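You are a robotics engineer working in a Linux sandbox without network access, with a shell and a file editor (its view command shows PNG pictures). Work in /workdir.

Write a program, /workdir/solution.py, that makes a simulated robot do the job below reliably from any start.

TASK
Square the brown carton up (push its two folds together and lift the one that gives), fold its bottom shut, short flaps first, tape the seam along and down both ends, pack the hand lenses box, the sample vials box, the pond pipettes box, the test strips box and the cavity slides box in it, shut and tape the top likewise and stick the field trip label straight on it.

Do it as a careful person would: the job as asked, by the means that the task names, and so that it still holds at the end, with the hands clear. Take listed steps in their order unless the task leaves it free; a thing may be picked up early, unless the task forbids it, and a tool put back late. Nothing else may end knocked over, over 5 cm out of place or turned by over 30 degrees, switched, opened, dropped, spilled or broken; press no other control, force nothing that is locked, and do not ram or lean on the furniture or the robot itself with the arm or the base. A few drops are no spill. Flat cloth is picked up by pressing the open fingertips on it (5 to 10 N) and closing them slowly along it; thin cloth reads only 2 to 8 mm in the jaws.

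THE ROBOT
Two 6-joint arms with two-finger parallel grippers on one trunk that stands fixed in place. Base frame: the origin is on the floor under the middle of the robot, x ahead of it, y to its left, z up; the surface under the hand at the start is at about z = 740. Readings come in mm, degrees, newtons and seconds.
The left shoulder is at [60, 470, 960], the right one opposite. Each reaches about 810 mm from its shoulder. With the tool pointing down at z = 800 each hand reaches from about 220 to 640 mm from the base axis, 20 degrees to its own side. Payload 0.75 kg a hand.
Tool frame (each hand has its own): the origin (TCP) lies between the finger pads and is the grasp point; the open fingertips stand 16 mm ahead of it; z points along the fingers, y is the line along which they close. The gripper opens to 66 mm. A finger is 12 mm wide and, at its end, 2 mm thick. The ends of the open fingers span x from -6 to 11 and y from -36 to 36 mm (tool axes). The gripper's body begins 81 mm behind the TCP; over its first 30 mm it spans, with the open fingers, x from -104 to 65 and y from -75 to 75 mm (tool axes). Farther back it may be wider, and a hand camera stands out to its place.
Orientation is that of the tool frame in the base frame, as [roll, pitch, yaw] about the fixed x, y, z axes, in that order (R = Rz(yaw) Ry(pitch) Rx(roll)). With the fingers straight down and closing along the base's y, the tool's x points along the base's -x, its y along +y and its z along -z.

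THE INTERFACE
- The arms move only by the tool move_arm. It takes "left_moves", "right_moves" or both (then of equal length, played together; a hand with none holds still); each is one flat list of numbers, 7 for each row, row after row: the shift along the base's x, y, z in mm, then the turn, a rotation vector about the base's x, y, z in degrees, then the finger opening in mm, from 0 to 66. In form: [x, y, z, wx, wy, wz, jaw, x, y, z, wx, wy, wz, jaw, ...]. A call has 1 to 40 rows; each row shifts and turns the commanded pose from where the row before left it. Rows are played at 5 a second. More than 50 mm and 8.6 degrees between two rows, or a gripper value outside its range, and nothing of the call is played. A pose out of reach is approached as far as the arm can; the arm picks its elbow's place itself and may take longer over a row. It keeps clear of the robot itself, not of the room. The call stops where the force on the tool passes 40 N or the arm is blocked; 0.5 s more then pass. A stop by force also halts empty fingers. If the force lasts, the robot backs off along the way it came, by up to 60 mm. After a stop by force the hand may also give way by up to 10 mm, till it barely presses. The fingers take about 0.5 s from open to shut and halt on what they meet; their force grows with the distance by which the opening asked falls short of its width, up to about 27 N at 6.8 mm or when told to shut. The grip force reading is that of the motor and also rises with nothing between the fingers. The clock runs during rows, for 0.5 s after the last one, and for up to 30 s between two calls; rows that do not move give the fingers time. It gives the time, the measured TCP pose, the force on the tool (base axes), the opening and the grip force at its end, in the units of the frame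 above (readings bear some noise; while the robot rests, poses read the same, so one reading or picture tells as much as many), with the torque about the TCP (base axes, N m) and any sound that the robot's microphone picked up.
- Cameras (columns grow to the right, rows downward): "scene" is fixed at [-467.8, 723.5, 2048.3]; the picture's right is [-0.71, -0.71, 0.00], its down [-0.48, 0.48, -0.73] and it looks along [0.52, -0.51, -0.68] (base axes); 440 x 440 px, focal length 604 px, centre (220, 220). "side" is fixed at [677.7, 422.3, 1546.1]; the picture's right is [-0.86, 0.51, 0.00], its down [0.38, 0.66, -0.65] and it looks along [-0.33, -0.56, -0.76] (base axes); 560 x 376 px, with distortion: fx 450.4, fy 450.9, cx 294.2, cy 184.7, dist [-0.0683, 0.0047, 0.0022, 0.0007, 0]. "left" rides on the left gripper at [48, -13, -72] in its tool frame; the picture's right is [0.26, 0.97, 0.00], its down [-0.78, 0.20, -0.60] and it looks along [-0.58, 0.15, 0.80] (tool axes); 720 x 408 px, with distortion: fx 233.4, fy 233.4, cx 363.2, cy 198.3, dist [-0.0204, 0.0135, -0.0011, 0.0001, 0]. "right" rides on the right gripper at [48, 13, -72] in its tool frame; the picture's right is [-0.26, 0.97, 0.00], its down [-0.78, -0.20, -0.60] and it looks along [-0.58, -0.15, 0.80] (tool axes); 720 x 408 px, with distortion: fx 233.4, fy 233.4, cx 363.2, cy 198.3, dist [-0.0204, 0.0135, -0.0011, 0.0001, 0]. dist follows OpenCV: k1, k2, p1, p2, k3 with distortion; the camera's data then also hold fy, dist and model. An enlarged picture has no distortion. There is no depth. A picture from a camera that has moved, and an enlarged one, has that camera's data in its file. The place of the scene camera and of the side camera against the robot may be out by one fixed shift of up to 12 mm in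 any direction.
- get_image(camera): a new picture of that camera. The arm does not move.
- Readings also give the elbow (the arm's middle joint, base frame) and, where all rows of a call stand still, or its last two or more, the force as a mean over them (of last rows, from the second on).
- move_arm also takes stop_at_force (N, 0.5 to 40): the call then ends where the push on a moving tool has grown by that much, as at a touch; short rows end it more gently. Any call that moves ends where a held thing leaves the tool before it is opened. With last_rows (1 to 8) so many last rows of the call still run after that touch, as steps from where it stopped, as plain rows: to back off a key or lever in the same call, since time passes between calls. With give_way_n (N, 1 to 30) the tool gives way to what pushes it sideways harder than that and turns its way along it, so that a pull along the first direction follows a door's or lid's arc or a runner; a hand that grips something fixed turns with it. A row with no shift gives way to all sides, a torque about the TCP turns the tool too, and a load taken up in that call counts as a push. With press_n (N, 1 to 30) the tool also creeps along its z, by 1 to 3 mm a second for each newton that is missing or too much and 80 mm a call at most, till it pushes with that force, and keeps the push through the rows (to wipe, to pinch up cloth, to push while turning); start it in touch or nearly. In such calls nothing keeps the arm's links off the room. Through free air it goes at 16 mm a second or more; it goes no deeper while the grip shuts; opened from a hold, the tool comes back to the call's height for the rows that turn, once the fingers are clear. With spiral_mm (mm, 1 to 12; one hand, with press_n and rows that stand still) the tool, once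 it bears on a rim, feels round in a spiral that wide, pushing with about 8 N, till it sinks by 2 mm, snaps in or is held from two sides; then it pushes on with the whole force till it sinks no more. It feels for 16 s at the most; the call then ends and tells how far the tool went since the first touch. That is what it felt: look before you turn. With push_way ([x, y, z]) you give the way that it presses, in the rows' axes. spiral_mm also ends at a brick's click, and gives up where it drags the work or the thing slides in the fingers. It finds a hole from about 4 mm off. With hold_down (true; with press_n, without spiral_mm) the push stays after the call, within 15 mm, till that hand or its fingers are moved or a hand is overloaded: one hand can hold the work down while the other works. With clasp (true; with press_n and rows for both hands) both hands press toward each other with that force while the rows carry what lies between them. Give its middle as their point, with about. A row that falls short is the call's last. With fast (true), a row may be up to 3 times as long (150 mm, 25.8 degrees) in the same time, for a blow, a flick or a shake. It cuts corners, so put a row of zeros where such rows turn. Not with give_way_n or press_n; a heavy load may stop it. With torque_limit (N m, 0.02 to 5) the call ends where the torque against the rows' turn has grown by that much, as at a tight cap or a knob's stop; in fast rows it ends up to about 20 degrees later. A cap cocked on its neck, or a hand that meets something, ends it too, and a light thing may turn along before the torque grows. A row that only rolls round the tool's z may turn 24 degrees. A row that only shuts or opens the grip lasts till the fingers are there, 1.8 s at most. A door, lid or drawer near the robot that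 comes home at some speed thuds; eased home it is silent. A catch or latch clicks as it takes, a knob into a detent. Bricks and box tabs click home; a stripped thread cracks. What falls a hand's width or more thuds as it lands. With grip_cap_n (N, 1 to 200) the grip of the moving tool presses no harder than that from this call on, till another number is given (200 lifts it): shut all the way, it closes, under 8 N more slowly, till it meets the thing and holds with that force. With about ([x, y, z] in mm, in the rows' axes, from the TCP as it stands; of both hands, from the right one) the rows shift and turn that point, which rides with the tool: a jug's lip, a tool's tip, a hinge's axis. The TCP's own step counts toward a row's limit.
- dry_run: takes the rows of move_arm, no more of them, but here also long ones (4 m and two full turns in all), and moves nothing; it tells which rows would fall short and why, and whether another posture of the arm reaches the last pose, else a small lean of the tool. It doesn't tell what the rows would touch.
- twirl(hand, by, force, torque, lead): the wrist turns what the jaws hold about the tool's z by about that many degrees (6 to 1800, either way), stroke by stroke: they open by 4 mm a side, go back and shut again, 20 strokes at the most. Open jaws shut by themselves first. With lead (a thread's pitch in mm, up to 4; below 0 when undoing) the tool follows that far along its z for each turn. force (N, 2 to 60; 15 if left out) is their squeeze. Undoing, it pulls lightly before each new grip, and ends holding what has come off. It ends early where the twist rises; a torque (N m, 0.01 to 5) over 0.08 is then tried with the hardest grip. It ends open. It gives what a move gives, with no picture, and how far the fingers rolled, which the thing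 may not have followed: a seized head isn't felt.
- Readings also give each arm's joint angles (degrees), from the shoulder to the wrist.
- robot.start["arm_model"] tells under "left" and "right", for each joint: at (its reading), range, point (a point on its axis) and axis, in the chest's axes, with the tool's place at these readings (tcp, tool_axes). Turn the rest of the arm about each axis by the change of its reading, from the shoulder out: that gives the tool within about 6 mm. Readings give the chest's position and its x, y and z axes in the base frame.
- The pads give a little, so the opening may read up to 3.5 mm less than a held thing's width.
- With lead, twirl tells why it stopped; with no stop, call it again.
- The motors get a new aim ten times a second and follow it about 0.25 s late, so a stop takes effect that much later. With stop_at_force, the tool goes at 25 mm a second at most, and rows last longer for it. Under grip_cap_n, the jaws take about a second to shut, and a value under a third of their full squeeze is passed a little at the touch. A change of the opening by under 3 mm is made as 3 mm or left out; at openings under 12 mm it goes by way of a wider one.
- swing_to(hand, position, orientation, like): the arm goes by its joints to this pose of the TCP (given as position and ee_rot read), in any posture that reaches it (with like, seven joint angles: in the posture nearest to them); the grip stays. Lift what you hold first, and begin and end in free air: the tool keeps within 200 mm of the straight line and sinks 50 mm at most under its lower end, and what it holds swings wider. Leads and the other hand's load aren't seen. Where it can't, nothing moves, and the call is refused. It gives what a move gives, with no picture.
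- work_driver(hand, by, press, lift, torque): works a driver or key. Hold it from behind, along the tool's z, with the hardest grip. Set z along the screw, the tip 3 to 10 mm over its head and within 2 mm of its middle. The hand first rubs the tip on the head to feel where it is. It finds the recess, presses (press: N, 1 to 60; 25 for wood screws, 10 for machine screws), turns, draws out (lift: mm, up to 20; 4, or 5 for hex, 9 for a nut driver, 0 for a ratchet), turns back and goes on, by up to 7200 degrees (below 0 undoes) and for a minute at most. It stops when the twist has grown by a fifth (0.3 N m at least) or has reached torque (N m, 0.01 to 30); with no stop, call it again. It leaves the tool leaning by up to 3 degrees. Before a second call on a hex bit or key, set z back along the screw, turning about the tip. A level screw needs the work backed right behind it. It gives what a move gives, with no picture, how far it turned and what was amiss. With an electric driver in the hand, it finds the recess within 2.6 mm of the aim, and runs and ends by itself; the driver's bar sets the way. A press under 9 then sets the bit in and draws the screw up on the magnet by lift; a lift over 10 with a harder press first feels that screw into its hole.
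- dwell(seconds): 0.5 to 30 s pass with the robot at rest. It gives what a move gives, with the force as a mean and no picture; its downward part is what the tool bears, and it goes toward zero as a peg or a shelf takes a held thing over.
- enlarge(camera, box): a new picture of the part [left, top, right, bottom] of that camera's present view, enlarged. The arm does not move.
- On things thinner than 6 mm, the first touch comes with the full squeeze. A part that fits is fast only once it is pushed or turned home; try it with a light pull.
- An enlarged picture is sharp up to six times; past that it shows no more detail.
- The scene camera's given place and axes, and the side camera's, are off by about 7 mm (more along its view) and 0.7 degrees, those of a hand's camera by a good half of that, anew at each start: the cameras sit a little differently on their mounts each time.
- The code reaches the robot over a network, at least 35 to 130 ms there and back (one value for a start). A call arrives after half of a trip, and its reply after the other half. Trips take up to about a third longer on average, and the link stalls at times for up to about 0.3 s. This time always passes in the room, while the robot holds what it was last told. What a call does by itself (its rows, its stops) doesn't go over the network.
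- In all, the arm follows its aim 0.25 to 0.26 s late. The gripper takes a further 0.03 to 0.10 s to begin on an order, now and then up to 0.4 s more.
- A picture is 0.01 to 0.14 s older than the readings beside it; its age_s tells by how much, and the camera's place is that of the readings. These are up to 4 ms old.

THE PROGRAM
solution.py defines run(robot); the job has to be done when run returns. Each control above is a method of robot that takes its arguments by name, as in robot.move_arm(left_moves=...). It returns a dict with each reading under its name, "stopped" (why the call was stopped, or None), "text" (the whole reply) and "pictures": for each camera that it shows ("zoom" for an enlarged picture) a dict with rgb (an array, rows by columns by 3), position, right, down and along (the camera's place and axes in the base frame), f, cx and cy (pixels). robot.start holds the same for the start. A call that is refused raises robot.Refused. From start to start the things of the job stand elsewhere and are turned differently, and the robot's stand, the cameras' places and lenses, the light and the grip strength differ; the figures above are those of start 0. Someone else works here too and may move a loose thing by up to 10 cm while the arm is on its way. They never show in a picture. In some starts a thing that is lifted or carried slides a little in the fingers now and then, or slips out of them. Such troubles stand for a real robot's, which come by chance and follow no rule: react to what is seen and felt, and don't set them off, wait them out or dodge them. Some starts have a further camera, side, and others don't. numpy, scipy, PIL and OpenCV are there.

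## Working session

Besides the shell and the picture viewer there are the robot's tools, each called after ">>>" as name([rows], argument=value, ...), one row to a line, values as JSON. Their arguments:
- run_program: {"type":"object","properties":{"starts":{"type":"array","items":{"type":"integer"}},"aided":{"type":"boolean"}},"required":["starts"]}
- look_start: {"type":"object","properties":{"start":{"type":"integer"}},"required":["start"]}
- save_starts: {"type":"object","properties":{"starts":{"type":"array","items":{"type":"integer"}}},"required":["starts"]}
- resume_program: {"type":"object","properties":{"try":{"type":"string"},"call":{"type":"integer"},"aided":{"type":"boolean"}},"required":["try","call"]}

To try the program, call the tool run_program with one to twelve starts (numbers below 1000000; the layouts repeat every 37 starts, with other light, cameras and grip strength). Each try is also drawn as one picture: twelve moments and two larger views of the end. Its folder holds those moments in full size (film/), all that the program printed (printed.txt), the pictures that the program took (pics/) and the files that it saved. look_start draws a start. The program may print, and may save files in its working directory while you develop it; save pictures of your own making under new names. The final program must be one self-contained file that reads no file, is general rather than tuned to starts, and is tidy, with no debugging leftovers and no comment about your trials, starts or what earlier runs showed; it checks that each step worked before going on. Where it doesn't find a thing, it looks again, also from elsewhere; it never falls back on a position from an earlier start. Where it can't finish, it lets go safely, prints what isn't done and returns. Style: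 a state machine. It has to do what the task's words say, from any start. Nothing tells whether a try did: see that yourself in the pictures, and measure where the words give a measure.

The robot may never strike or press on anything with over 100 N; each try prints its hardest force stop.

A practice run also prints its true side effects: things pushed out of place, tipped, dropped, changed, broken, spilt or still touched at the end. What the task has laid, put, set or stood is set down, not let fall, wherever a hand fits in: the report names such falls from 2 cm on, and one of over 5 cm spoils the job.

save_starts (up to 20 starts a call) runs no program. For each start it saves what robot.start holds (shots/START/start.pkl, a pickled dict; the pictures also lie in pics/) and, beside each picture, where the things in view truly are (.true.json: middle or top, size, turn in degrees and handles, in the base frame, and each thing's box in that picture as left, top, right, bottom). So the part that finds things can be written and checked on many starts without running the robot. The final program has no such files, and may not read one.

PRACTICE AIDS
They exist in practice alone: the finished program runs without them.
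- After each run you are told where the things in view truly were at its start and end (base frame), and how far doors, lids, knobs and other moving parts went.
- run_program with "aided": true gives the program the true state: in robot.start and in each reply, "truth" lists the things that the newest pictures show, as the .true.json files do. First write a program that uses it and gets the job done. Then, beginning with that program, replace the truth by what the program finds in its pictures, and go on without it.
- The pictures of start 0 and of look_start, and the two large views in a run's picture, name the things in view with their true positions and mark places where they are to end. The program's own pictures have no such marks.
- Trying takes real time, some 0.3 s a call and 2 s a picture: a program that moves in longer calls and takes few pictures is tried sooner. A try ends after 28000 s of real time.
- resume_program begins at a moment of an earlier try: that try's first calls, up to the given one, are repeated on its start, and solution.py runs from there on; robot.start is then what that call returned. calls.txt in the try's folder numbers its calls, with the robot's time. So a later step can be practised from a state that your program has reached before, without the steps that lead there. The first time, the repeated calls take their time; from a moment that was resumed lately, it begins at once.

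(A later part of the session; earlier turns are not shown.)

```bash
cd /workdir && cat src/shapes.py src/eyes.py
```

```text
HERE = np.eye(4)


def level(x, y, yaw, z):
    return pose(rot(Z, yaw), (x, y, z))


def disc(middle, radius, thickness):
    half = radius * vec(np.cos(np.pi / 12), np.sin(np.pi / 12), 0) + Z * thickness / 2
    return [block(pose(rot(Z, a), middle), -half, half) for a in range(0, 180, 30)]


def box_looks(name):
    """The coloured part of a box and its white stripe."""
    half = BOXES[name] / 2
    return [block(HERE, -half * (1, 0.56, 1), half)], [block(HERE, -half, half * (1, -0.56, 1))]


def panel_blocks(carton):
    return [block(*panel) for panel in carton.panels().values()]


GUN_HANDLE = [block(HERE, (-152, -30, -11), (-21, -6, 11)), block(HERE, (-152, -26, -15), (-21, -10, 15))]
GUN_PLATE = [block(HERE, (-37, -40, -30), (130, 29, -24)), block(HERE, (-37, -30, -25), (-19, -6, -13))]
GUN_HUB, GUN_ROLL = disc((38, 9, 25.5), 37, 1), disc((38, 9, 0), 54, 48)
LABEL_WHITE = [block(HERE, -LABEL_HALF, LABEL_HALF - 13 * Y)]
FEEDER_TOP = [block(HERE, (-60, -15, -1), (-36, 92, 1)), block(HERE, (36, -15, -1), (60, 92, 1)),
              block(HERE, (-60, 54, -1), (60, 92, 1))]
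MAT_TOP = [block(HERE, (-150, -200, -0.5), (150, 200, 0.5))]
GUN_RESTS = (0, 0, 29), (180, 4, 26), (-90, 19.5, 50), (90, 6.5, 47)
GUN_LEVEL, LABEL_LEVEL = TABLE + 29.0, TABLE + 75.5


def fit_level(views, looks, T, spread=(20, 20, 15, 1.0), reach=14.0, hiding=()):
    """Fits a thing that lies level near T. Its looks list a paint, blocks and hiding blocks for each part."""
    def shape(numbers):
        at = level(*numbers)
        return [(name, moved(own, at), moved(others, at) + list(hiding)) for name, own, others in looks]

    fit = Fit(views, shape, (*T[:2, 3], yaw_of(T), T[2, 3]), spread, reach, 5.0)
    fit.pose = level(*fit.numbers[:3], T[2, 3])
    return fit


def stripe_shows(views, name, T, hiding):
    """How well the pictures bear out the white stripe on the top of a box at T, and the coloured sides under it."""
    half, along = BOXES[name] / 2, np.linspace(-0.9, 0.9, 9)
    stripe = [(x, -0.78, 1) for x in along]
    sides = [(x, y, 0.7) for x in along for y in (-1, 1)] + [(x, -0.8, z) for x in (-1, 1) for z in (0, 0.3, 0.6)]
    hiding, score = [block(T, 0.5 - half, half - 0.5), *hiding], 0.0
    for colour, points, counts in ((name, stripe, -1), ("stripe", stripe, 1), (name, sides, 1)):
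        share, weight = cover(views, colour, apply(T, half * points), hiding)
        score += np.sum(weight * (counts * (share - 0.5) - 0.5))
    return score


def fit_box(views, name, T, hiding, trust=0.0):
    """Fits a box near T, either way round; trust favours the way that T has."""
    fits = [fit_level(views, [(name, *box_looks(name))], T @ pose(rot(Z, turn)), hiding=hiding) for turn in (0, 180)]
    scores = [stripe_shows(views, name, fit.pose, hiding) + 20 * fit.share for fit in fits]
    DEV["stripe"] = scores, fits  # dev
    return fits[int(scores[1] > scores[0] + trust)]


def search_box(views, name, low, high, taken=()):
    size = BOXES[name]
    own = [block(HERE, -size * (0.5, 0.42, 0.5), size * (0.5, 0.42, 0.5))]
    at, _ = search(views, [(name, TABLE + size[2] - 6, own, 1.0)], np.arange(0, 180, 10), low, high, taken=taken)
    return level(*at, TABLE + size[2] / 2)


GUN_LOOKS = [("red", GUN_HANDLE + GUN_HUB, GUN_ROLL)]
LABEL_LOOKS = [("white", LABEL_WHITE, [])]


def search_gun(views, low, high):
    parts = [("red", GUN_LEVEL + 8, GUN_HANDLE, 1.0), ("red", GUN_LEVEL + 26, disc((38, 9, 0), 37, 1), 1.0)]
    return level(*search(views, parts, np.arange(-180, 180, 5), low, high, cell=6.0)[0], GUN_LEVEL)


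def search_label(views, low, high):
    parts = [("white", LABEL_LEVEL, LABEL_WHITE, 1.0), ("dark", LABEL_LEVEL, FEEDER_TOP, 1.5)]
    return level(*search(views, parts, np.arange(-160, -19, 7), low, high)[0], LABEL_LEVEL)


def fit_carton(views, guess, reach=20.0, hiding=(), spread=(20, 20, 10), opening=0.0, flaps=(0, 0, 0, 0)):
    """Fits the carton's place and, as far as they are given a spread, its opening and its upper flaps."""
    spreads = np.array([*spread, opening, *flaps], float)
    free = spreads > 0
    every = np.array([guess.x, guess.y, guess.yaw, guess.opening, *guess.flaps[guess.end]])

    def carton(numbers):
        every[free] = numbers
        return guess.but(**dict(zip(("x", "y", "yaw", "opening"), every))).with_flaps(every[4:])

    fit = Fit(views, lambda numbers: [("card", panel_blocks(carton(numbers)), list(hiding))], every[free], spreads[free], reach)
    fit.carton = carton(fit.numbers)
    return fit


def search_carton(views, guess, low, high, yaws):
    height = guess.pose[2, 3]
    corners = guess.but(x=0, y=0, yaw=0).corners()
    half = np.ptp(corners, axis=0) / 2 if guess.stance == "lying" else vec(LONG, SHORT, WALL) / 2 + CARD
    at, _ = search(views, [("card", height, [block(HERE, -half, half)], 1.0)], yaws, low, high, cell=8.0)
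    return guess.but(**dict(zip(("x", "y", "yaw"), at)))


def likeliest_flaps(views, guess):
    """The carton with each upper flap at the angle at which its outline shows best."""
    def showing(carton, side):
        blocks = dict(zip(carton.panels(), panel_blocks(carton)))
        flap, score = list(blocks).index((side, carton.end)), 0.0
        for view in views:
            part, _, points, out = outline(view, list(blocks.values()), [], 7.0)
            if np.sum(part == flap) > 2:
                _, found, covered, _ = find_edges(view, "card", points[part == flap], out[part == flap], 7.0)
                score += found.sum() - 0.7 * np.sum(~found & ~covered)
        return score

    for k in (0, 2, 1, 3):
        angles = guess.flaps[guess.end]
        tried = [guess.with_flaps(np.where(np.arange(4) == k, a, angles)) for a in [angles[k], *range(-70, 91, 10)]]
        scores = [showing(carton, SIDES[k]) for carton in tried]
        if max(scores) > scores[0] + 8:
            guess = tried[int(np.argmax(scores))]
    return guess


def gun_parts(G):
    """The looks of the gun at G from any side."""
    red, roll, plate = (moved(blocks, G) for blocks in (GUN_HANDLE + GUN_HUB, GUN_ROLL, GUN_PLATE))
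    return [("red", red, roll + plate), ("tape", roll, red[:2] + plate)]


def fit_gun_in_hand(views, tool, guess, spread, reach):
    """Fits how the gun hangs in the jaws: its swing, its pitch, its twist and how far it has slid along and across."""
    return Fit(views, lambda numbers: gun_parts(tool @ gun_in_hand(*numbers)), guess, spread, reach, 4.0)


def fit_fallen_gun(views, low, high, hiding):
    """Finds the handle, and fits the gun to it in each of the ways that it can come to rest."""
    handle = [block(HERE, (-66, -13, -1), (66, 13, 1))]
    (x, y, yaw), _ = search(views, [("red", TABLE + 32, handle, 1.0)], np.arange(0, 180, 5), low, high, cell=6.0)
    fits = []
    for (roll, pitch, height), turn in itertools.product(GUN_RESTS, (0, 180)):
        rest = pose(rot(Y, -pitch) @ rot(X, roll), height * Z)
        rest = shifted(rest, -apply(rest, (-86, -18, 0)) * (1, 1, 0))
        fits.append(fit_level(views, gun_parts(rest), level(x, y, yaw + turn, TABLE), (20, 20, 15, 2.0), 26.0, hiding))
        fits[-1].pose = fits[-1].pose @ rest
    DEV["fallen"] = fits  # dev
    return max(fits, key=lambda fit: fit.score)


def fit_box_in_hand(views, name, T):
    """Fits how far a held box has tipped and slid in the jaws from the pose T."""
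    def shape(numbers):
        place = T @ pose(rot(Y, numbers[0]), numbers[1:])
        return [(name, *(moved(blocks, place) for blocks in box_looks(name)))]

    return Fit(views, shape, np.zeros(4), (6, 10, 1.5, 4), 14.0, 4.0)


def fit_label_in_hand(views, T):
    """Fits how a held label is turned and shifted from the pose T, and how far it droops."""
    def slid(numbers):
        return placed(rot(Z, numbers[0]), LABEL_PINCH, LABEL_PINCH + (numbers[1], numbers[2], 0))

    def shape(numbers):
        drooping = placed(rot(X, -numbers[3]), LABEL_PINCH, LABEL_PINCH + numbers[4] * Z)
        return [("white", moved(LABEL_WHITE, T @ slid(numbers) @ drooping), [])]

    fit = Fit(views, shape, (0, 0, 0, 6, 0), (3, 4, 4, 5, 2), 14.0, 4.0)
    fit.pose = T @ slid(fit.numbers)
    return fit


def band_shows(view, points, across, hiding):
    """By how much a band along these points differs in colour from the card on both sides, as far as it is in sight."""
    spots = np.asarray(points)[:, None] + np.array([-43, -40, -37, -11, -7, 7, 11, 37, 40, 43])[:, None] * across
    pixels = view.project(spots)
    clear = view.sees(pixels) & (first_hit(view.eye, spots.reshape(-1, 3), hiding) > 0.999).reshape(spots.shape[:2])
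    colours = np.log(sample(cv2.GaussianBlur(view.rgb, (0, 0), 1.0), pixels) + 8.0)
    rows = (clear & (colours[..., 0] - colours[..., 2] > 0.2)).all(1)
    if rows.sum() < len(points) / 2:
        return 0.0
    first, band, second = (part.mean((0, 1)) for part in np.split(colours[rows], [3, 7], axis=1))
    return min(np.linalg.norm(band - (first + share * (second - first))) for share in np.linspace(0, 1, 5))


ANYWHERE = {"carton": ((150, -450), (640, 100)), "box": ((170, -420), (760, 480)),
            "gun": ((220, -780), (620, -330)), "label": ((400, -300), (800, 200))}


def round_about(point, reach=150):
    return np.asarray(point[:2]) - reach, np.asarray(point[:2]) + reach


class Eyes:
    """Finds the things in the pictures that were last taken. A finder gives None for what does not show."""

    def __init__(self, rig):
        self.rig, self.seen, self.casts, self.fixes = rig, [], {}, {}
        self.lenses = {camera: View(picture, rig.arms.get(camera)) for camera, picture in rig.robot.start["pictures"].items()}

    def look(self, camera, point=None, size=0.0):
        """A new picture: all of it, or a ball of this size round a point, enlarged. None if that is out of sight."""
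        lens, box = self.lenses[camera], None
        if camera in HANDS:
            arm = self.rig.arms[camera]
            lens.read_joints = arm.read_joints
            lens.correct(arm.offsets, arm.mount)
        if point is not None:
            middle, radius = lens.project(point), max(size / 2 * lens.f / np.linalg.norm(point - lens.eye), 30)
            box = np.clip([*(middle - radius), *(middle + radius)], 0, (lens.width, lens.height) * 2)
            if min(box[2:] - box[:2]) < min(radius * 0.6, 100):
                return None
        view = self.rig.look(camera, None if camera in HANDS and (point is None or radius > 90) else box)
        view.cast, view.place = self.casts.get(camera, view.cast), self.fixes.get(camera, HERE) @ view.place
        return view

    def glance(self, point, size, keep=False):
        """New pictures of a ball from all cameras whose places are known."""
        views = [self.look(camera, point, size) for camera in (*HANDS, *self.fixes)]
        self.seen = self.seen * keep + [view for view in views if view]

    def calibrate_hands(self):
        misses = calibrate(self.rig, self.seen)
        log("   cal", len(misses), np.median(misses), np.mean(misses < 1))  # dev
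        if np.mean(misses < 1.0) < 0.6:
            raise Trouble("the hand cameras' pictures do not agree")
        for hand in HANDS:
            self.casts[hand] = colour_cast([view for view in self.seen if view.hand == hand])
        for view in self.seen:
            view.cast, view.paints = self.casts[view.hand], {}

    def calibrate_fixed(self, parts, points):
        """Finds the true places of the fixed cameras from known things, which lie round these points."""
        for camera, lens in self.lenses.items():
            views = [] if camera in HANDS else [view for point in points for view in [self.look(camera, point, 560)] if view]
            if not views:
                continue
            self.casts[camera] = colour_cast(views)
            for view in views:
                view.cast, view.doubt = self.casts[camera], 0.1

            def error(numbers):
                return pose(from_rotvec(numbers[:3] / 20), lens.eye + numbers[3:]) @ pose(None, -lens.eye)

            def shape(numbers):
                return [(name, moved(own, error(numbers)), moved(hiding, error(numbers))) for name, own, hiding in parts]

            fit = Fit(views, shape, np.zeros(6), (14, 14, 14, 10, 10, 10), 55.0)
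            log("   fixed", camera, fit.numbers, fit.hits, round(fit.share, 2), fit.doubts)  # dev
            if fit.hits > 150 and fit.share > 0.4:
                self.fixes[camera] = inverse(error(fit.numbers))

    def mat(self, carton):
        """The mat under the flat carton."""
        guesses = [level(carton.x + x, carton.y + 20, 0, MAT - 0.5) for x in range(-100, 101, 25)]
        fits = [fit_level(self.seen, [("dim", MAT_TOP, [])], T, (30, 30, 1, 0.3), 32, panel_blocks(carton)) for T in guesses]
        fit = self.first_good([max(fits, key=lambda fit: fit.hits)], 100, 0.18, 1.5)
        log("   mat", self.last.numbers, self.last.hits, self.last.share, sorted(f.hits for f in fits))  # dev
        return fit and fit.pose

    def first_good(self, fits, hits, share, doubt):
        """The first of these fits that has met enough of its outline to be sure of its place."""
        for fit in fits:
            self.last = fit  # dev
            if fit.hits >= hits and fit.share >= share and fit.doubts[:3].max() <= doubt:
                return fit
        return None

    def carton(self, guess, anywhere=False, opening=4.0, flaps=8.0, share=0.55, doubt=1.6):
        """The carton near the guess; opening and flaps tell by how many degrees those may be out."""
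        flaps *= guess.stance != "lying"
        how = dict(opening=opening * (guess.opening > 10 or opening > 10), flaps=np.full(4, flaps))

        def refined(fit):
            other = likeliest_flaps(self.seen, fit.carton) if flaps > 20 else fit.carton
            return fit if other is fit.carton else max(fit, fit_carton(self.seen, other, **how), key=lambda fit: fit.score)

        def fits():
            if not anywhere:
                yield refined(fit_carton(self.seen, guess, **how))
            yaws = np.arange(-150, -29, 5) if anywhere else guess.yaw + np.arange(-40, 41, 5)
            region = ANYWHERE["carton"] if anywhere else round_about((guess.x, guess.y))
            yield refined(fit_carton(self.seen, search_carton(self.seen, guess, *region, yaws), 32.0, **how))

        fit = self.first_good(fits(), 40, share, doubt)
        return fit and fit.carton

    def box(self, name, guess, hiding):
        def fits():
            if guess is not None:
                yield fit_box(self.seen, name, guess, hiding, trust=3.0)
            taken = list(hiding)
            for region in ([] if guess is None else [round_about(guess[:2, 3])]) + [ANYWHERE["box"]] * 3:
                T = search_box(self.seen, name, *region, taken)
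                yield fit_box(self.seen, name, T, hiding)
                taken.append(block(T, -BOXES[name] / 2, BOXES[name] / 2))

        fit = self.first_good(fits(), 25, 0.55, 2.5)
        return fit and fit.pose

    def level_thing(self, kind, guess):
        """The gun or the label as it lies."""
        looks, seek, spread = {"gun": (GUN_LOOKS, search_gun, 1.0), "label": (LABEL_LOOKS, search_label, 1.5)}[kind]

        def fits():
            if guess is not None:
                yield fit_level(self.seen, looks, guess, (20, 20, 15, spread))
            yield fit_level(self.seen, looks, seek(self.seen, *ANYWHERE[kind]), (20, 20, 15, spread))

        fit = self.first_good(fits(), 40, 0.33 if kind == "label" else 0.4, 2.0)
        return fit and (level(*fit.numbers) if kind == "label" else fit.pose)

    def fallen_gun(self, hiding):
        fit = self.first_good([fit_fallen_gun(self.seen, (200, -850), (700, -200), hiding)], 60, 0.45, 2.0)
        return fit and fit.pose

    def gun_in_hand(self, guess, unsure=False):
        """The numbers of how the gun hangs in the right jaws."""
        tool = self.rig.right.pose
        self.glance(apply(tool, (20, 0, 100)), 380)
        doubts = ((12, 4, 2, 6, 3), 20.0) if unsure else ((3, 4, 1, 3, 1.5), 12.0)

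        def best(cameras):
            views = [view for view in self.seen if view.hand in cameras]
            fit = fit_gun_in_hand(views, tool, guess, *doubts)
            for by in (-12, 12, -26, -42) if unsure else ():
                other = fit_gun_in_hand(views, tool, np.add(guess, (by, 0, 0, 0, 0)), *doubts)
                if other.hits > 1.25 * fit.hits:
                    fit = fit_gun_in_hand(views, tool, other.numbers, *doubts)
            return fit

        fit = self.first_good(map(best, (["right", None], ["right"])), 40, 0.35, 2.5)
        return fit and fit.numbers

    def box_in_hand(self, hand, name, held):
        """The tool's pose in the frame of the box that it holds, with what the box has slid."""
        view = self.look(hand)
        self.seen = [view]
        fit = self.first_good([fit_box_in_hand(self.seen, name, view.tool @ inverse(held))], 15, 0.65, 4.0)
        return fit and shifted(held, -fit.numbers[1:])

    def label_in_hand(self, hand, pinch):
        """The tool's pose in the frame of the label that it holds."""
        tool = self.rig.arms[hand].pose
        fit = self.first_good([fit_label_in_hand([view for view in self.seen if view.hand != hand], tool @ inverse(pinch))],
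                              25, 0.22, 3.0)
        return fit and inverse(fit.pose) @ tool

    def label_at(self, L):
        """The label, if it lies flat near L."""
        fit = self.first_good([fit_level(self.seen, LABEL_LOOKS, L, (12, 12, 8, 1.0))], 40, 0.36, 2.0)
        return fit and fit.pose

    def bare_places(self, carton):
        """Which parts of the seam show no tape."""
        B, end, top = carton.rim, LONG / 2 + CARD + 0.5, CARD / 2 + 0.5
        solid = [block(B, (1.5 - end, -SHORT / 2 - 3, -WALL), (end - 1.5, SHORT / 2 + 3, top - 1))]
        steps = np.linspace(-1, 1, 5)[:, None]
        stretches = [("the seam", vec(u, 0, top) + 8 * steps * X) for u in range(-90, 91, 10)]
        stretches += [(f"the {hand} wall", vec(SIDE[hand] * end, 0, z) + 4 * steps * Z) for hand in HANDS for z in (-14, -24, -34)]
        shown = [max(band_shows(view, apply(B, points), B[:3, 1], solid) for view in self.seen) for _, points in stretches]
        log("   tape", *[round(100 * v) for v in shown])  # dev
        return sorted({name for (name, _), share in zip(stretches, shown) if share < 0.05})

    def box_shows(self, name, T):
        """Whether the top of a box is seen at T."""
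        top = [(x, y, 1) for x in np.linspace(-0.8, 0.8, 9) for y in (-0.3, 0.1, 0.5, 0.8)]
        shares = [cover([view], name, apply(T, BOXES[name] / 2 * top)) for view in self.seen]
        log("   shows", name, *[np.sum(share * weight) / max(weight.sum(), 6) for share, weight in shares])  # dev
        return any(np.sum(share * weight) > 0.4 * max(weight.sum(), 6) for share, weight in shares)
```

```bash
cd /workdir && cat src/sight.py src/worker.py
```

```text
# Hue and its leeway (degrees), and the least saturation in plain light and in glare, in the plane of
# log(red / green) and log(green / blue).
PAINTS = {"card": (58, 34, 0.21, 0.21), "tape": (66, 16, 0.72, 0.72), "red": (3, 24, 0.3, 0.22), "mat": (-132, 40, 0.13, 0.13),
          "hand lenses": (150, 30, 0.27, 0.25), "sample vials": (85, 13, 0.27, 0.2), "pond pipettes": (50, 22, 0.33, 0.17),
          "test strips": (-62, 32, 0.25, 0.14), "cavity slides": (-126, 28, 0.3, 0.17)}
TABLE_TINT = vec(-0.06, 0.08)
EDGES = np.array([s for s in itertools.product((-1, 0, 1), repeat=3) if s.count(0) == 1], float)


def ramp(values, low, high):
    return np.clip((values - low) / (high - low), 0, 1).astype(np.float32)


def tint_of(rgb):
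    return -np.diff(np.log(rgb + np.float32(8)), axis=-1)


def colour_cast(views):
    """A camera's cast, from how it shows the bare table."""
    spots = np.array([(x, y, TABLE) for x in range(290, 700, 15) for y in range(-660, 420, 15)])
    seen = np.vstack([sample(view.rgb, pixels[view.sees(pixels)]) for view in views for pixels in [view.project(spots)]])
    tints = tint_of(seen[(seen.min(1) > 105) & (seen.max(1) < 245)]) - TABLE_TINT
    tints = tints[np.linalg.norm(tints, axis=1) < 0.25]
    return np.median(tints, axis=0) if len(tints) > 50 else np.zeros(2)


def paint(view, name):
    """How much each pixel has the colour of this name, from 0 to 1."""
    if name not in view.paints:
        smooth = cv2.GaussianBlur(view.rgb.astype(np.float32), (0, 0), 0.7)
        a, b = np.moveaxis(tint_of(smooth) - view.cast, -1, 0)
        strength, light = np.hypot(a, b), smooth.max(-1)
        if name == "robot":
            found = ramp(strength, 0.22, 0.14) * ramp(light, 125, 95) * (1 - paint(view, "mat") * ramp(light, 50, 70))
        elif name == "white":
            found = ramp(smooth.min(-1), 115, 175)
        elif name == "stripe":
            found = ramp(smooth.min(-1), 90, 130) * ramp(b - a, 0.1, 0.04) * ramp(strength, 0.2, 0.12)
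        elif name == "dark":
            found = ramp(light, 150, 110) * ramp(strength, 0.4, 0.3)
        elif name == "dim":
            found = ramp(np.log(smooth[..., :2].mean(-1) + 1), np.log(245), np.log(70))
        else:
            hue, leeway, plain, glaring = PAINTS[name]
            least = plain + (glaring - plain) * ramp(light, 205, 240)
            off = np.abs(wrap(np.degrees(np.arctan2(b, a)) - hue))
            found = ramp(off, leeway * 1.25, leeway * 0.75) * ramp(strength, least * 0.7, least * 1.4)
        view.paints[name] = found
    return view.paints[name]


def moved(blocks, T):
    return [(into @ inverse(T), half) for into, half in blocks]


def first_hit(eye, points, blocks):
    """How far along each ray from the eye through a point it meets a block: 1 at the point, infinite if never."""
    if not len(blocks):
        return np.full(len(points), np.inf)
    into, half = map(np.array, zip(*blocks))
    start = (into[:, :3, :3] @ eye + into[:, :3, 3])[..., None]
    way = into[:, :3, :3] @ (points - eye).T + 1e-9
    a, b = (-half[..., None] - start) / way, (half[..., None] - start) / way
    enter, leave = np.minimum(a, b).max(1), np.maximum(a, b).min(1)
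    return np.where((enter < leave) & (enter > 0), enter, np.inf).min(0)


def outline(view, own, hiding, spacing):
    """Points on the outline that blocks have in a view: their block, their place in it and in the room, and the way out."""
    into, half = map(np.array, zip(*own))
    eye = into[:, :3, :3] @ view.eye + into[:, :3, 3]
    part, edge = np.nonzero((EDGES * eye[:, None] > half[:, None]).sum(2) == 1)
    along = 1 - np.abs(EDGES[edge])
    counts = np.round(2 * (half[part] * along).sum(1) / spacing).astype(int)
    shares = np.concatenate([(np.arange(n) + 0.5) / max(n, 1) * 2 - 1 for n in counts] + [[]])
    part, edge, along = (np.repeat(a, counts, axis=0) for a in (part, edge, along))
    local = (EDGES[edge] + along * shares[:, None]) * half[part]
    out = np.cross(along, local - eye[part])
    out *= (np.sign((out * local).sum(1)) / np.linalg.norm(out, axis=1))[:, None]
    points = np.einsum("nji,nj->ni", into[part, :3, :3], local - into[part, :3, 3])
    out = np.einsum("nji,nj->ni", into[part, :3, :3], out)
    keep = view.sees(view.project(points), 4) & (first_hit(view.eye, points - out, hiding) > 0.995)
    for beyond in (1.0, 5.0):
        keep &= np.isinf(first_hit(view.eye, points + beyond * out, own))
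    return part[keep], local[keep], points[keep], out[keep]


def find_edges(view, name, points, out, reach):
    """How far out from each point the paint ends, whether it does, and whether the robot is in the way."""
    grain = np.median(np.linalg.norm(points - view.eye, axis=1)) / view.f
    step = max(reach / 24, 0.5 * grain, 0.25)
    wide = int(np.ceil(max(3.5, 2.5 * grain) / step))
    steps = (np.arange(-wide - int(reach / step), wide + int(reach / step)) + 0.5) * step
    pixels = view.project(points[:, None] + steps[:, None] * out[:, None])

    def means(values):
        sums = np.pad(np.cumsum(values, axis=1), ((0, 0), (1, 0)))
        runs = (sums[:, wide:] - sums[:, :-wide]) / wide
        return runs[:, :-wide], runs[:, wide:]

    inside, outside = means(sample(paint(view, name), pixels))
    blind = ~view.sees(pixels) | (name not in ("white", "dim") and sample(paint(view, "robot"), pixels) > 0.5)
    covered = np.maximum(*means(blind)) > 0.45
    offsets = steps[wide - 1:len(steps) - wide] + step / 2
    drop = (inside - outside) * ~covered
    rows, best = np.arange(len(points)), (drop * (1 - 0.4 * (offsets / reach) ** 2)).argmax(1)
    found = (drop[rows, best] > 0.2 + 0.25 * inside[rows, best]) & (best > 0) & (best < len(offsets) - 1)
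    return offsets[best], found, ~found & covered[:, len(offsets) // 2], grain


class Fit:
    """The numbers with which a shape's outlines best meet those in the pictures.

    shape(numbers) lists the parts, each as the name of a paint, its blocks and the blocks that may hide them.
    """

    def __init__(self, views, shape, guess, spread, reach=20.0, spacing=7.0):
        self.views, self.shape, self.spacing = views, shape, spacing
        self.guess, self.spread = np.array(guess, float), np.array(spread, float)
        self.numbers = self.guess.copy()
        while reach > 4:
            self.improve(reach)
            reach *= 0.62
        self.improve(4.0)
        self.improve(3.5)

    def improve(self, reach):
        size, parts = len(self.numbers), self.shape(self.numbers)
        nudged = [self.shape(self.numbers + d) for d in np.eye(size) * 0.05]
        rows, misses, noise, looked = [np.zeros((0, size + 2 * len(self.views)))], [[]], [[]], 0
        for k, (name, own, hiding) in enumerate(parts):
            frames = np.linalg.inv([[into for into, _ in other[k][1]] for other in nudged])
            for j, view in enumerate(self.views):
                part, local, points, out = outline(view, own, hiding, self.spacing)
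                if len(points) < 3:
                    continue
                offsets, found, covered, grain = find_edges(view, name, points, out, reach)
                after = np.einsum("knij,nj->kni", frames[..., :3, :3][:, part], local) + frames[..., :3, 3][:, part]
                row = np.zeros((len(points), rows[0].shape[1]))
                row[:, :size] = ((after - points) * out).sum(2).T / 0.05
                row[:, size + 2 * j:size + 2 * j + 2] = out @ view.place[:3, :2] * view.doubt
                rows.append(row[found])
                misses.append(offsets[found])
                noise.append(np.full(found.sum(), np.hypot(1.5, 1.5 * grain)))
                looked += np.sum(~covered)
        J, misses, noise = np.vstack(rows), np.concatenate(misses), np.concatenate(noise)
        prior = np.concatenate([self.spread, np.ones(2 * len(self.views))]) ** -2.0
        pull = np.pad(self.guess - self.numbers, (0, 2 * len(self.views))) * prior
        change = np.zeros(len(prior))
        for scale in np.geomspace(reach, max(reach / 6, 1.0), 5):
            weights = 1 / (1 + ((misses - J @ change) / scale) ** 2) ** 2 / noise ** 2
            normal = J.T @ (J * weights[:, None]) + np.diag(prior)
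            change = np.linalg.solve(normal, J.T @ (misses * weights) + pull)
        self.numbers = self.numbers + change[:size]
        self.doubts = np.sqrt(np.diag(np.linalg.inv(normal)))[:size]
        self.hits = int(np.sum(np.abs(misses - J @ change) < 2.2))
        self.share, self.score = self.hits / max(looked, 1), 3 * self.hits - 2 * looked


def cover(views, name, points, hiding=()):
    """How much of this paint the views show at each point, and how many of them see the point."""
    total, weight = np.zeros(len(points)), np.zeros(len(points))
    for view in views:
        pixels = view.project(points)
        seen = view.sees(pixels) & (first_hit(view.eye, points, hiding) > 0.999)
        sight = seen * ramp(view.f / np.linalg.norm(points - view.eye, axis=1), 0.15, 0.6)
        if name != "dark":
            sight = sight * (1 - sample(paint(view, "robot"), pixels))
        total, weight = total + sight * sample(paint(view, name), pixels), weight + sight
    return total / np.maximum(weight, 1e-6), weight


def search(views, parts, yaws, low, high, cell=5.0, taken=()):
    """The level place between two corners where flat patches of paint best show; with it, how well they do.

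    Each part is a paint, a height, the blocks that have the paint, and how much it counts.
    """
    xs, ys = (np.arange(a, b, cell) for a, b in zip(low, high))
    floor = np.stack(np.meshgrid(xs, ys, indexing="ij"), -1).reshape(-1, 2)
    radius = max(np.linalg.norm(into[:2, 3]) + np.linalg.norm(half[:2]) for part in parts for into, half in part[2]) + 15
    near = np.arange(-int(radius / cell), int(radius / cell) + 1) * cell
    patch = np.stack(np.meshgrid(near, near, [0.0], indexing="ij"), -1).reshape(-1, 3)
    scores = np.zeros((len(yaws), len(xs), len(ys)))
    for name, height, blocks, counts in parts:
        points = np.column_stack([floor, np.full(len(floor), height)])
        share, weight = cover(views, name, points)
        shown = share * weight / (weight + 0.3)
        for z in (height, TABLE + 5) if taken else ():
            shown *= distances(points + (z - height) * Z, taken).min(0) > 3
        for score, yaw in zip(scores, yaws):
            away = distances(patch @ rot(Z, yaw), blocks).min(0).reshape(len(near), -1)
            inside, ring = away <= 0, (away > 3) & (away < 15)
            kernel = inside / inside.sum() - 0.5 * ring / ring.sum()
            score += counts * cv2.filter2D(shown.reshape(len(xs), -1), -1, kernel, borderType=cv2.BORDER_CONSTANT)
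    k, i, j = np.unravel_index(scores.argmax(), scores.shape)
    return vec(xs[i], ys[j], yaws[k]), scores.max()


OTHER = dict(zip(HANDS, HANDS[::-1]))
FEEDER = (-62, -27, -80), (62, 96, 1)
ROUND_FEEDER = [((-68, -36, -80), (68, 96, 6)), ((-36, -55, -4), (36, 0, 4))]


class Worker:
    """Knows where the things are, looks for them, and moves the arms among them."""

    def __init__(self, rig, eyes):
        self.rig, self.eyes = rig, eyes
        self.carton, self.boxes, self.gun, self.label, self.edge = None, {}, None, None, None
        self.load, self.exits, self.busy = {}, {}, set()

    def box_blocks(self, *left_out):
        return [block(T, -BOXES[name] / 2, BOXES[name] / 2) for name, T in self.boxes.items() if name not in left_out]

    def things(self, *left_out):
        """The fixed and the loose things as obstacles."""
        blocks = FIXTURES + self.box_blocks(*left_out)
        if self.carton and "carton" not in left_out:
            blocks += self.carton.blocks()
        if self.gun is not None and "gun" not in left_out:
            blocks += [block(self.gun, *part) for part in GUN_PARTS]
        if self.label is not None:
            blocks.append(block(self.label, *FEEDER))
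            if "label" not in left_out:
                blocks += [block(self.label, *part) for part in ROUND_FEEDER]
        return blocks

    def go(self, hand, joints, jaw=None, without=()):
        arm, other = self.rig.arms[hand], self.rig.arms[OTHER[hand]]
        blocks = self.things(*without) + arm_blocks(other.hand, other.joints, other.width)
        on_tool = np.vstack([hand_skin(max(arm.width, jaw or 0)), self.load.get(hand, np.zeros((0, 3)))])
        way = find_way(hand, arm.goal_joints, joints, on_tool, blocks)
        arm.jaw = arm.jaw if jaw is None else float(jaw)
        self.rig.sweep({hand: way})

    def begin(self, hand, poses, jaw=None, without=()):
        """Brings a hand through free air to the first of these poses, in a posture that serves for all of them."""
        joints, spare = best_posture(hand, poses)
        if spare < -2:
            raise Trouble(f"the {hand} arm cannot reach {poses[0][:3, 3].round()}")
        self.go(hand, joints, jaw, without)

    def park(self, *hands):
        for hand in hands:
            if np.abs(self.rig.arms[hand].goal_joints - PARKED[hand]).max() > 3:
                self.go(hand, PARKED[hand])
            if hand in self.rig.adrift:
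                self.rig.renew(hand)

    def look_out(self, hand, T):
        """Brings a hand to a pose that keeps well clear of everything, if it does."""
        joints, spare = best_posture(hand, [T])
        other = self.rig.arms[OTHER[hand]]
        blocks = self.things() + arm_blocks(other.hand, other.joints, other.width)
        if spare < 3 or clearance(arm_skin(hand, joints, hand_skin(OPEN)), blocks) < 40:
            return False
        with contextlib.suppress(Trouble):
            self.go(hand, joints, OPEN)
            return True
        return False

    def find(self, name, finder, point, size, fresh=True):
        """What a finder makes of pictures from here or, failing that, from elsewhere."""
        if fresh:
            self.eyes.glance(point, size)
        found = finder()
        nearer = sorted(set(HANDS) - self.busy, key=lambda hand: np.linalg.norm(point - SHOULDER[hand]))
        outlooks = [(hand, T, point) for pair in zip(*(lookouts(hand, point) for hand in nearer)) for hand, T in zip(nearer, pair)]
        outlooks += [(hand, T, at) for hand in nearer for y in (150, 480) for at in [vec(420, SIDE[hand] * y, TABLE)]
                     for T in itertools.islice(lookouts(hand, at), 0, None, 3)]
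        for hand, T, at in outlooks:
            if found is None and self.look_out(hand, T):
                log("   lookout", name, hand)  # dev
                self.eyes.glance(at, size + 300, keep=True)
                found = finder()
        if found is None:
            raise Trouble(f"the {name} is not to be seen")
        return found

    def find_carton(self, *guesses, size=480, **doubts):
        def finder():
            return next(filter(None, (self.eyes.carton(guess, **doubts) for guess in guesses)), None)

        self.carton = guesses[0]
        self.carton = self.find("carton", finder, self.carton.pose[:3, 3], size)

    def measure_carton(self, guess=None, **doubts):
        """Measures the carton as well as can be while the hands stay where they are; gives its rim frame."""
        guess = guess or self.carton
        self.eyes.glance(guess.pose[:3, 3], 480)
        found = self.eyes.carton(guess, doubt=5.0, **doubts)
        if not (found or self.eyes.carton(guess, share=0.3, doubt=20.0, **doubts)):
            raise Trouble("the carton does not show where it should")
        self.carton = found or guess
        return self.carton.rim

    def confirm_carton(self, **doubts):
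        """Looks again before the hands touch the carton; gives its rim frame."""
        distance, turn = gap(self.carton.rim, self.measure_carton(**doubts))
        if distance > 14 or turn > 6:
            raise Trouble("the carton is not where it was")
        return self.carton.rim

    def find_box(self, name, fresh=True):
        guess = self.boxes.get(name)
        hiding = self.carton.blocks() + self.box_blocks(name)
        point = vec(400, 150, TABLE) if guess is None else guess[:3, 3]
        self.boxes[name] = self.find(name + " box", lambda: self.eyes.box(name, guess, hiding), point, 260, fresh)

    def find_level(self, kind, guess, fresh=True):
        point = np.append(np.mean(ANYWHERE[kind], axis=0), TABLE) if guess is None else guess[:3, 3]
        return self.find(kind, lambda: self.eyes.level_thing(kind, guess), point, {"gun": 400, "label": 200}[kind], fresh)

    def leave(self, hand):
        """Takes a hand out of the work by the way that was noted when it went in: jaw openings, each with its poses."""
        for jaw, poses in self.exits.pop(hand, ()):
            if jaw != self.rig.arms[hand].jaw:
                self.rig.grip(hand, jaw)
            self.rig.move(**{hand: poses}, step=10)

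    def draw_back(self, hand):
        """Opens a hand a little and takes it away from the work: back along its fingers, unless they lie flat, and up."""
        arm = self.rig.arms[hand]
        with contextlib.suppress(Trouble):
            self.leave(hand)
        if arm.jaw < 10 and arm.width > 1:
            with contextlib.suppress(Trouble):
                self.rig.grip(hand, min(arm.width + 14, OPEN), grip_cap_n=FULL_GRIP_N)
        flat = arm.width < 1 and arm.pose[2, 2] > -0.55
        for shift in (40 * Z if flat else 10 * Z - 50 * arm.pose[:3, 2], 70 * Z):
            if clearance(apply(arm.pose, hand_skin(arm.width)), self.things()) < 40:
                with contextlib.suppress(Trouble):
                    self.rig.move(**{hand: [arm.pose, shifted(arm.pose, shift)]}, step=12)
```

```bash
cd /workdir && cat src/model.py src/moves.py; cat tmp/s4.py
```

```text
WALL, FLAP, CARD = 91.0, 70.0, 4.0
LONG, SHORT = 210.0, 140.0
BOXES = {"hand lenses": vec(86, 52, 32), "sample vials": vec(80, 54, 34), "pond pipettes": vec(104, 38, 28),
         "test strips": vec(78, 40, 26), "cavity slides": vec(82, 32, 22)}
PACKING = {"hand lenses": (-41, 0, 6), "sample vials": (30, 0, 6), "pond pipettes": (-1, -4, 39),
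           "test strips": (-53, -16, 38), "cavity slides": (48, -16, 40)}
GUN_PARTS = [((-153, -30, -14), (-15, -6, 14)), ((-16, -50, -29), (93, 63, 29)), ((90, -63, -29), (154, -10, 29))]
GUN_SKIN = np.vstack([skin(*part) for part in GUN_PARTS])
GUN_GRIP, GUN_ROLLER, GUN_NOSE = vec(-78, -18, 0), vec(142, -51, 1), vec(154, 0, -29)
GUN_MASS_AT, GUN_WEIGHT, ROLLER_RADIUS = vec(15, -5, 0), 6.0, 12.0
ROLLER_END, ROLLER_TOP = LONG / 2 + CARD + ROLLER_RADIUS, CARD / 2 + ROLLER_RADIUS
FINGERTIP = vec(5, 0, 16.5)
PINCH = vec(5, 0, 12)
LABEL_HALF, LABEL_BEND, LABEL_PINCH = vec(32, 50, 0.2), vec(0, -17, 0), vec(0, -37, 0)
MAT = TABLE + 1.0
SIDES = ("front", "right", "back", "left")


class Carton:
    """The carton: u runs along its front wall, v toward its top flaps, w toward its back wall."""

    ROLL = {"lying": 0.0, "bottom up": -90.0, "upright": 90.0}

    def __init__(self, stance, x, y, yaw, opening=90.0, bottom=(0, 0, 0, 0), top=(0, 0, 0, 0)):
        self.stance, self.x, self.y, self.yaw, self.opening = stance, x, y, yaw, opening
        self.flaps = {"bottom": np.array(bottom, float), "top": np.array(top, float)}

    def but(self, **changes):
        return Carton(**{**dict(stance=self.stance, x=self.x, y=self.y, yaw=self.yaw, opening=self.opening),
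                         **self.flaps, **changes})

    def with_flaps(self, angles):
        return self.but(**{self.end: angles})

    def opened(self, angle):
        """The lying carton with its front wall in the same place and its end walls at another angle."""
        other = self.but(opening=angle)
        x, y = (self.pose + self.foot - other.foot)[:2, 3]
        return other.but(x=x, y=y)

    @property
    def end(self):
        """Which end is the upper one."""
        return "top" if self.stance == "upright" else "bottom"

    @property
    def order(self):
        """Which of the upper flaps are the near, the far, the left and the right one."""
        return [2, 0, 3, 1] if self.stance == "upright" else [0, 2, 3, 1]

    @property
    def upper(self):
        return dict(zip(("near", "far", "left", "right"), self.flaps[self.end][self.order]))

    def folded(self, **angles):
        """The carton with some of its upper flaps at other angles."""
        return self.with_flaps(np.array(list({**self.upper, **angles}.values()))[np.argsort(self.order)])

    @property
    def pose(self):
        """The frame in the middle of the four walls."""
        height = {"lying": CARD + SHORT / 2 * np.sin(np.radians(self.opening)),
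                  "bottom up": WALL / 2 + FLAP + 2, "upright": WALL / 2 + 2}[self.stance]
        return pose(rot(Z, self.yaw) @ rot(X, self.ROLL[self.stance]), (self.x, self.y, MAT + height))

    @property
    def rim(self):
        """The level frame between the hinges of the upper long flaps: x along the seam, y away from the robot."""
        return pose(rot(Z, self.yaw), self.pose[:3, 3] + Z * WALL / 2)

    @property
    def foot(self):
        """The level frame under the middle of the front wall of the lying carton."""
        return pose(rot(Z, self.yaw), vec(self.x, self.y, MAT)) @ pose(None, -X * self.slant[0] / 2)

    @property
    def slant(self):
        return rot(Y, -self.opening) @ X * SHORT

    def panels(self):
        """Each wall and flap by name, as a frame and two corners of a box in it."""
        corner, C, panels = -(X * LONG + self.slant) / 2, self.pose, {}
        for k, (side, edge) in enumerate(zip(SIDES, (X * LONG, self.slant, -X * LONG, -self.slant))):
            along, half = unit(edge), np.linalg.norm(edge) / 2
            W = C @ pose(np.column_stack([along, Y, np.cross(along, Y)]), corner + edge / 2)
            reach = WALL / 2 - CARD * (k % 2)
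            panels[side] = W, (-half, -reach, -CARD), (half, reach, 0)
            for end, sign in (("bottom", -1), ("top", 1)):
                hinge = W @ pose(rot(X, sign * self.flaps[end][k]), (0, sign * reach, -CARD / 2))
                panels[side, end] = (hinge, (3 - half, min(0, sign * FLAP), -CARD / 2),
                                     (half - 3, max(0, sign * FLAP), CARD / 2))
            corner = corner + edge
        return panels

    def corners(self):
        return np.vstack([apply(T, list(itertools.product(*zip(low, high)))) for T, low, high in self.panels().values()])

    def blocks(self):
        """The carton as obstacles: the walls with all between them, and each flap."""
        half = vec(LONG + abs(self.slant[0]), WALL, self.slant[2]) / 2 + (CARD, 0, CARD)
        flaps = [block(T, np.subtract(low, 2), np.add(high, 2)) for name, (T, low, high) in self.panels().items() if name not in SIDES]
        return [block(self.pose, -half, half)] + flaps


BOX_GRIP_N, GUN_SWING_N, FULL_GRIP_N, LABEL_JAW = 12, 15, 200, 32.0


def pushing(hand, T, force, point=FINGERTIP):
    """The command with which the hand stands at T and exerts this force at a point of its tool frame."""
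    return loaded(hand, T, (np.asarray(force, float), apply(T, point)))


def on_flat_carton(hand, F, u, z=0.0, force=0.0):
    """The fingertips on the middle line of the flat carton whose foot frame is F; the right ones stand upright."""
    axes = frame(-Z, x=-Y) if hand == "right" else aimed(25, 46, 90)
    return pushing(hand, F @ placed(axes, FINGERTIP, (u, 0, 2 * CARD + 6.5 + z)), -force * Z)


def chisel(hand, F, u, z, force=(0, 0, 0)):
    """A fingertip set against a fold of the lying carton, whose foot frame is F."""
    axes, tip = (aimed(0, 55, -90), FINGERTIP) if hand == "left" else (aimed(180, 55, 90), FINGERTIP - Y * OPEN / 2)
    return pushing(hand, F @ placed(axes, tip, (u, -25, z)), F[:3, :3] @ force, tip)


def raised_fold(F, angle, push=0.0, bend=0.0, off=0.0):
    """The right fingertip in the fold that gives, at this angle of the end wall, pushing toward the other fold."""
    out, onward = rot(Y, -angle) @ X, rot(Y, -angle) @ Z
    u, _, z = vec(LONG / 2, 0, CARD) + out * (SHORT + off)
    toward = -unit(X * LONG + out * SHORT) if not bend else -out
    return chisel("right", F, u, z, toward * push + onward * bend)


def clasp(hand, C, grip, dip=0.0, force=0.0, off=0.0):
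    """Both fingertips on an end wall of the carton, whose middle frame is C; grip is their place and roll."""
    v, w, roll = grip
    inward = -SIDE[hand] * X
    axes = rot(Z, SIDE[hand] * dip) @ frame(inward, x=-Y) @ rot(Z, SIDE[hand] * roll)
    T = C @ placed(axes, FINGERTIP, vec(0, v, w) - inward * (LONG / 2 + CARD + off))
    return pushing(hand, T, C[:3, :3] @ inward * force)


def on_flap_top(B, angle, radius=50.0):
    """The right jaws round the free edge of the upper left short flap; B is the rim frame."""
    return B @ pose(rot(Y, angle), (-LONG / 2 - 2, 0, -CARD)) @ placed(frame(-Z, x=-Y), FINGERTIP, (0, 0, radius))


def on_left_flap(B, angle, off=0.0, force=0.0):
    """The left fingertips on the outer face of the upper left short flap."""
    flap = rot(Y, angle)
    at = vec(-LONG / 2 - 2, 0, -CARD) + flap @ vec(-2 - off, 0, 46)
    axes = aimed(0, np.interp(angle, [-50, 0, 90], [15, 25, 42]))
    return pushing("left", B @ placed(axes, FINGERTIP, at), B[:3, :3] @ flap @ X * force)


def wedge(B, u, z, force=(0, 0, 0), w=19.0, lean=5.0):
    """The open right fingers, upright between the short flaps, with the right tip at this place."""
    tip = FINGERTIP - Y * OPEN / 2
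    return pushing("right", B @ placed(rot(X, -lean) @ frame(-Z, x=-Y), tip, (u, w, z)), B[:3, :3] @ force, tip)


def on_right_flap(B, angle, w, off=0.0, force=0.0):
    """The right tip of the wedge on the upper right short flap: on its free edge while that leans outward."""
    flap = rot(Y, -angle)
    point = vec(2 + off, 0, FLAP if angle < 0 else FLAP - 16)
    u, _, z = vec(LONG / 2 + 2, 0, -CARD - 18 * (angle < 0)) + flap @ point
    return wedge(B, u, z, rot(Y, -max(angle, 0)) @ X * -force, w)


def on_near_flap(B, angle, off=0.0, force=0.0):
    """The edge of the left fingers on the outer face of the near long flap."""
    flap, edge = rot(X, -angle), FINGERTIP + 5 * X
    at = vec(0, -SHORT / 2 - 2, 0) + flap @ vec(-50, -2 - off, 58)
    return pushing("left", B @ placed(frame(heading(0, 45), x=Y), edge, at), B[:3, :3] @ flap @ Y * force, edge)


def on_long_flap(hand, B, angle, u=84.0, radius=52.0):
    """The jaws round the side edge of an upper long flap: the left hand's is the near one, the right hand's the far one."""
    hinge = B @ pose(rot(Z, 90 - 90 * SIDE[hand])) @ pose(rot(X, angle), (0, SHORT / 2 + 2, 0))
    return hinge @ placed(aimed(180, 15, 180), FINGERTIP, (u, 0, radius))


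def holding_down(B, w, z=0.0, force=(0, 0, 0)):
    """The shut left fingers, lying flat on the shut flaps, across the seam as squarely as the arm can."""
    poses = [B @ placed(aimed(yaw, 22.5, 90), FINGERTIP, (-2, w, CARD / 2 + 2.5 + z)) for yaw in range(70, 63, -1)]
    T = next((T for T in poses if best_posture("left", [T])[1] > 8), poses[-1])
    return pushing("left", T, B[:3, :3] @ force, vec(5, 0, -25))


def beside_seam(B, z=0.0, force=0.0):
    """The shut left fingertips on the near flap, out of the gun's way."""
    return pushing("left", B @ placed(aimed(31, 28, 90), FINGERTIP, (-25, -52, CARD / 2 + 1 + z)), -force * Z)


def bracing(B, off=0.0, z=0.0, force=0.0):
    """The shut left fingers against the middle of the left wall."""
    T = B @ placed(aimed(0, 22), FINGERTIP, (-LONG / 2 - CARD - off, 0, z - 36))
    return pushing("left", T, B[:3, :3] @ X * force)


def gun_in_hand(swing, pitch=0.0, twist=0.0, along=0.0, across=0.0):
    """The gun's pose in the tool frame: with a swing of -90 as it is picked up, with none along the fingers."""
    axes = frame(-Z, x=-X) @ rot(Z, pitch) @ rot(X, twist)
    return pose(rot(Y, 90 + swing), PINCH) @ placed(axes, GUN_GRIP - (along, 0, 7 + across), (0, 0, 0))


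def gun_on_seam(B, u, z, rake):
    """The gun with its roller's middle at this place in the plane of the seam and its handle `rake` above level."""
    return B @ placed(frame(Y, x=rot(Y, -rake) @ -X), GUN_ROLLER, (u, 0, z))


def holding_gun(G, hold, force):
    """The hand that has the gun at G while its roller exerts this force; the gun gives a little in the jaws."""
    roller, middle, pivot = apply(G, [GUN_ROLLER, GUN_MASS_AT, GUN_GRIP])
    torque = G[:3, 2] @ (np.cross(roller - pivot, -force) + np.cross(middle - pivot, -GUN_WEIGHT * Z)) / 1000
    pitch = np.sign(torque) * np.interp(abs(torque), [0, 0.55, 0.85, 2.0], [0, 2.0, 5.8, 6.5])
    return G @ pose(None, GUN_GRIP) @ pose(rot(Z, -pitch)) @ pose(None, -GUN_GRIP) @ inverse(hold)


def carrying_gun(G, hold, force):
    """The command that brings the soft arm to that pose."""
    roller, middle = apply(G, [GUN_ROLLER, GUN_MASS_AT])
    return loaded("right", holding_gun(G, hold, force), (GUN_WEIGHT * Z, middle), (force, roller))


def lifting_gun(G, angle, lean=0.0, lift=0.0, back=0.0):
    """The right hand on the handle of the gun that lies at G, raised about its nose by this angle and then lifted."""
    T = G @ inverse(gun_in_hand(-90))
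    pinch = apply(G @ pose(rot(Y, angle), GUN_NOSE), apply(inverse(G) @ T, PINCH) - GUN_NOSE)
    return placed(rot(G[:3, 1], -lean) @ T[:3, :3], PINCH, pinch + lift * Z - back * G[:3, 0])


def in_flap(B, side, angle, force=0.0, lift=0.0):
    """A fingertip on the inner face of an upper flap that leans outward by this angle; the hand and its command."""
    hand, out, hinge, axes = {"left": ("left", -X, (-LONG / 2, 0, -CARD), aimed(10, 65)),
                              "right": ("right", X, (LONG / 2, 0, -CARD), aimed(170, 65)),
                              "near": ("left", -Y, (-25, -SHORT / 2, 0), aimed(35, 58)),
                              "far": ("right", Y, (-25, SHORT / 2, 0), aimed(200, 70))}[side]
    flap = rot(np.cross(Z, out), angle)
    return pushing(hand, B @ placed(axes, FINGERTIP, hinge + flap @ Z * 48 + Z * lift), B[:3, :3] @ flap @ out * force)


def box_grips(size, upright=False):
    """Ways to take a box, the plainest first: the tool in the box's frame before and after the jaws have squared it."""
    def tool(twist, tip, lean, turn):
        axes = rot(Z, twist) @ rot(Y, lean) @ rot(X, tip) @ frame(-Z, x=X) @ rot(Z, turn)
        return placed(axes, FINGERTIP, (0, 0, size[2] / 2 - 14))

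    twists, tips, leans = (np.union1d(a, np.negative(a)) for a in ((0, 12, 24, 32, 38), (0, 7, 14), (0, 15, 30, 42, 50)))
    ways = itertools.product(twists, tips, leans, (0, 180))
    for twist, tip, lean, turn in sorted(ways, key=lambda w: abs(w[0]) / 6 + abs(w[1]) / 4 + abs(w[2]) / 15):
        if upright and (tip or lean) or size[1] / np.cos(np.radians(twist)) + abs(twist) / 5 > 59:
            continue
        yield tool(twist, tip, lean, turn), tool(0, 0, lean, turn)


def box_pulls(T, size):
    """Ways to draw the box at T nearer with the shut left fingers on its top: their poses, and the shift of the box."""
    top = apply(T, size[2] / 2 * Z)
    for length, swerve, dip in itertools.product((90, 55), (0, 25, -25, 50, -50), (55, 45, 35)):
        axes, shift = aimed(bearing("left", top), dip, 90), -length * heading(bearing("left", top) + swerve)
        over, first, last = (placed(axes, FINGERTIP, at) for at in (top + 45 * Z, top, top + shift))
        yield [over, first, pushing("left", first, -7 * Z), pushing("left", last, 4 * unit(shift) - 7 * Z),
               last, shifted(last, 45 * Z)], shift


def packed(B, name):
    """The place of a box in the carton whose rim frame is B."""
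    u, w, floor = PACKING[name]
    return B @ pose(rot(Z, 90), (u, w, floor - WALL + BOXES[name][2] / 2))


def label_grips():
    """Ways to pinch the label's free end, the plainest first: how far that is bent up, and the tool in its frame."""
    ways = itertools.product((30, 38, 46, 54, 62), (0, 15, -15, 30, -30, 45, -45), (90, -90))
    for dip, swerve, roll in sorted(ways, key=lambda way: abs(way[0] - 44) / 8 + abs(way[1]) / 12):
        yield dip, placed(aimed(90 + swerve, 0, roll), FINGERTIP, LABEL_PINCH)


def label_place(B, hand, w):
    """Where the label is to lie, with its pinched end toward this hand's side; B is the rim frame."""
    return B @ pose(rot(Z, 90 * SIDE[hand]), (0, w, CARD / 2 + 0.5))


def round_label(L, grip, back=0.0):
    """The open jaws round the free end of the label at L."""
    return placed(holding_label(L, grip)[:3, :3], FINGERTIP + back * Z, apply(L, LABEL_PINCH))


def holding_label(L, grip, height=0.0, back=0.0):
    """The hand on the bent-up end of the label, whose bend is so high over its place L and whose far end over its own."""
    dip, pinch = grip
    length = LABEL_HALF[1] - LABEL_BEND[1]
    drawn = length - np.sqrt(length ** 2 - min(height, length * np.sin(np.radians(dip + 6))) ** 2)
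    return L @ placed(rot(X, -dip), LABEL_BEND, LABEL_BEND + (0, drawn - back, height)) @ pinch


def on_label(hand, L, y, z=0.0, force=0.0):
    """The shut fingers on the middle line of the label at L, coming from this hand's side."""
    T = placed(aimed(bearing(hand, L[:3, 3]) + 10 * SIDE[hand], 46, 90), FINGERTIP, apply(L, (0, y, z + 1)))
    return pushing(hand, T, -force * Z)


def lookouts(hand, point):
    """Poses from which a hand's camera has a point in sight beside the fingers."""
    for turn, dip, far in ((0, 60, 260), (30, 80, 260), (-30, 45, 300), (0, 40, 380)):
        yield placed(aimed(bearing(hand, point) + turn, dip), (-40, 0, far), point)


def facing_end_wall(hand, B):
    """The hand with its camera on the end wall of its own side and on the seam."""
    return B @ pose(rot(Z, 90 - 90 * SIDE[hand])) @ placed(aimed(180, 48), (48, 13 * SIDE[hand], -72), (260, 0, 70))
exec(open('/workdir/tools/st.py').read())
import time
def views(run,ns): return [asview(pickle.load(open(f'runs/{run}/pics/v{n:04d}.pkl','rb'))) for n in ns if os.path.exists(f'runs/{run}/pics/v{n:04d}.pkl')]
for run,ns in [('123_start6',range(340,344)),('123_start6',range(345,349)),('123_start6',[346,347]),('123_start6',[351,352]),('123_start6',[346,347,351,352]),('119_start6',range(305,313)),('119_start6',range(315,345)),('123_start6',range(219,223)),('123_start6',[220,221])]:
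    V=views(run,ns); t=time.time(); f=fit_fallen_gun(V,(200,-850),(700,-200),[])
    print(run,ns,len(V),f.pose[:3,3],yaw_of(f.pose),f.pose[:3,2],f.hits,round(f.share,2),f.doubts,[g.score for g in DEV['fallen']],round(time.time()-t,1))
```

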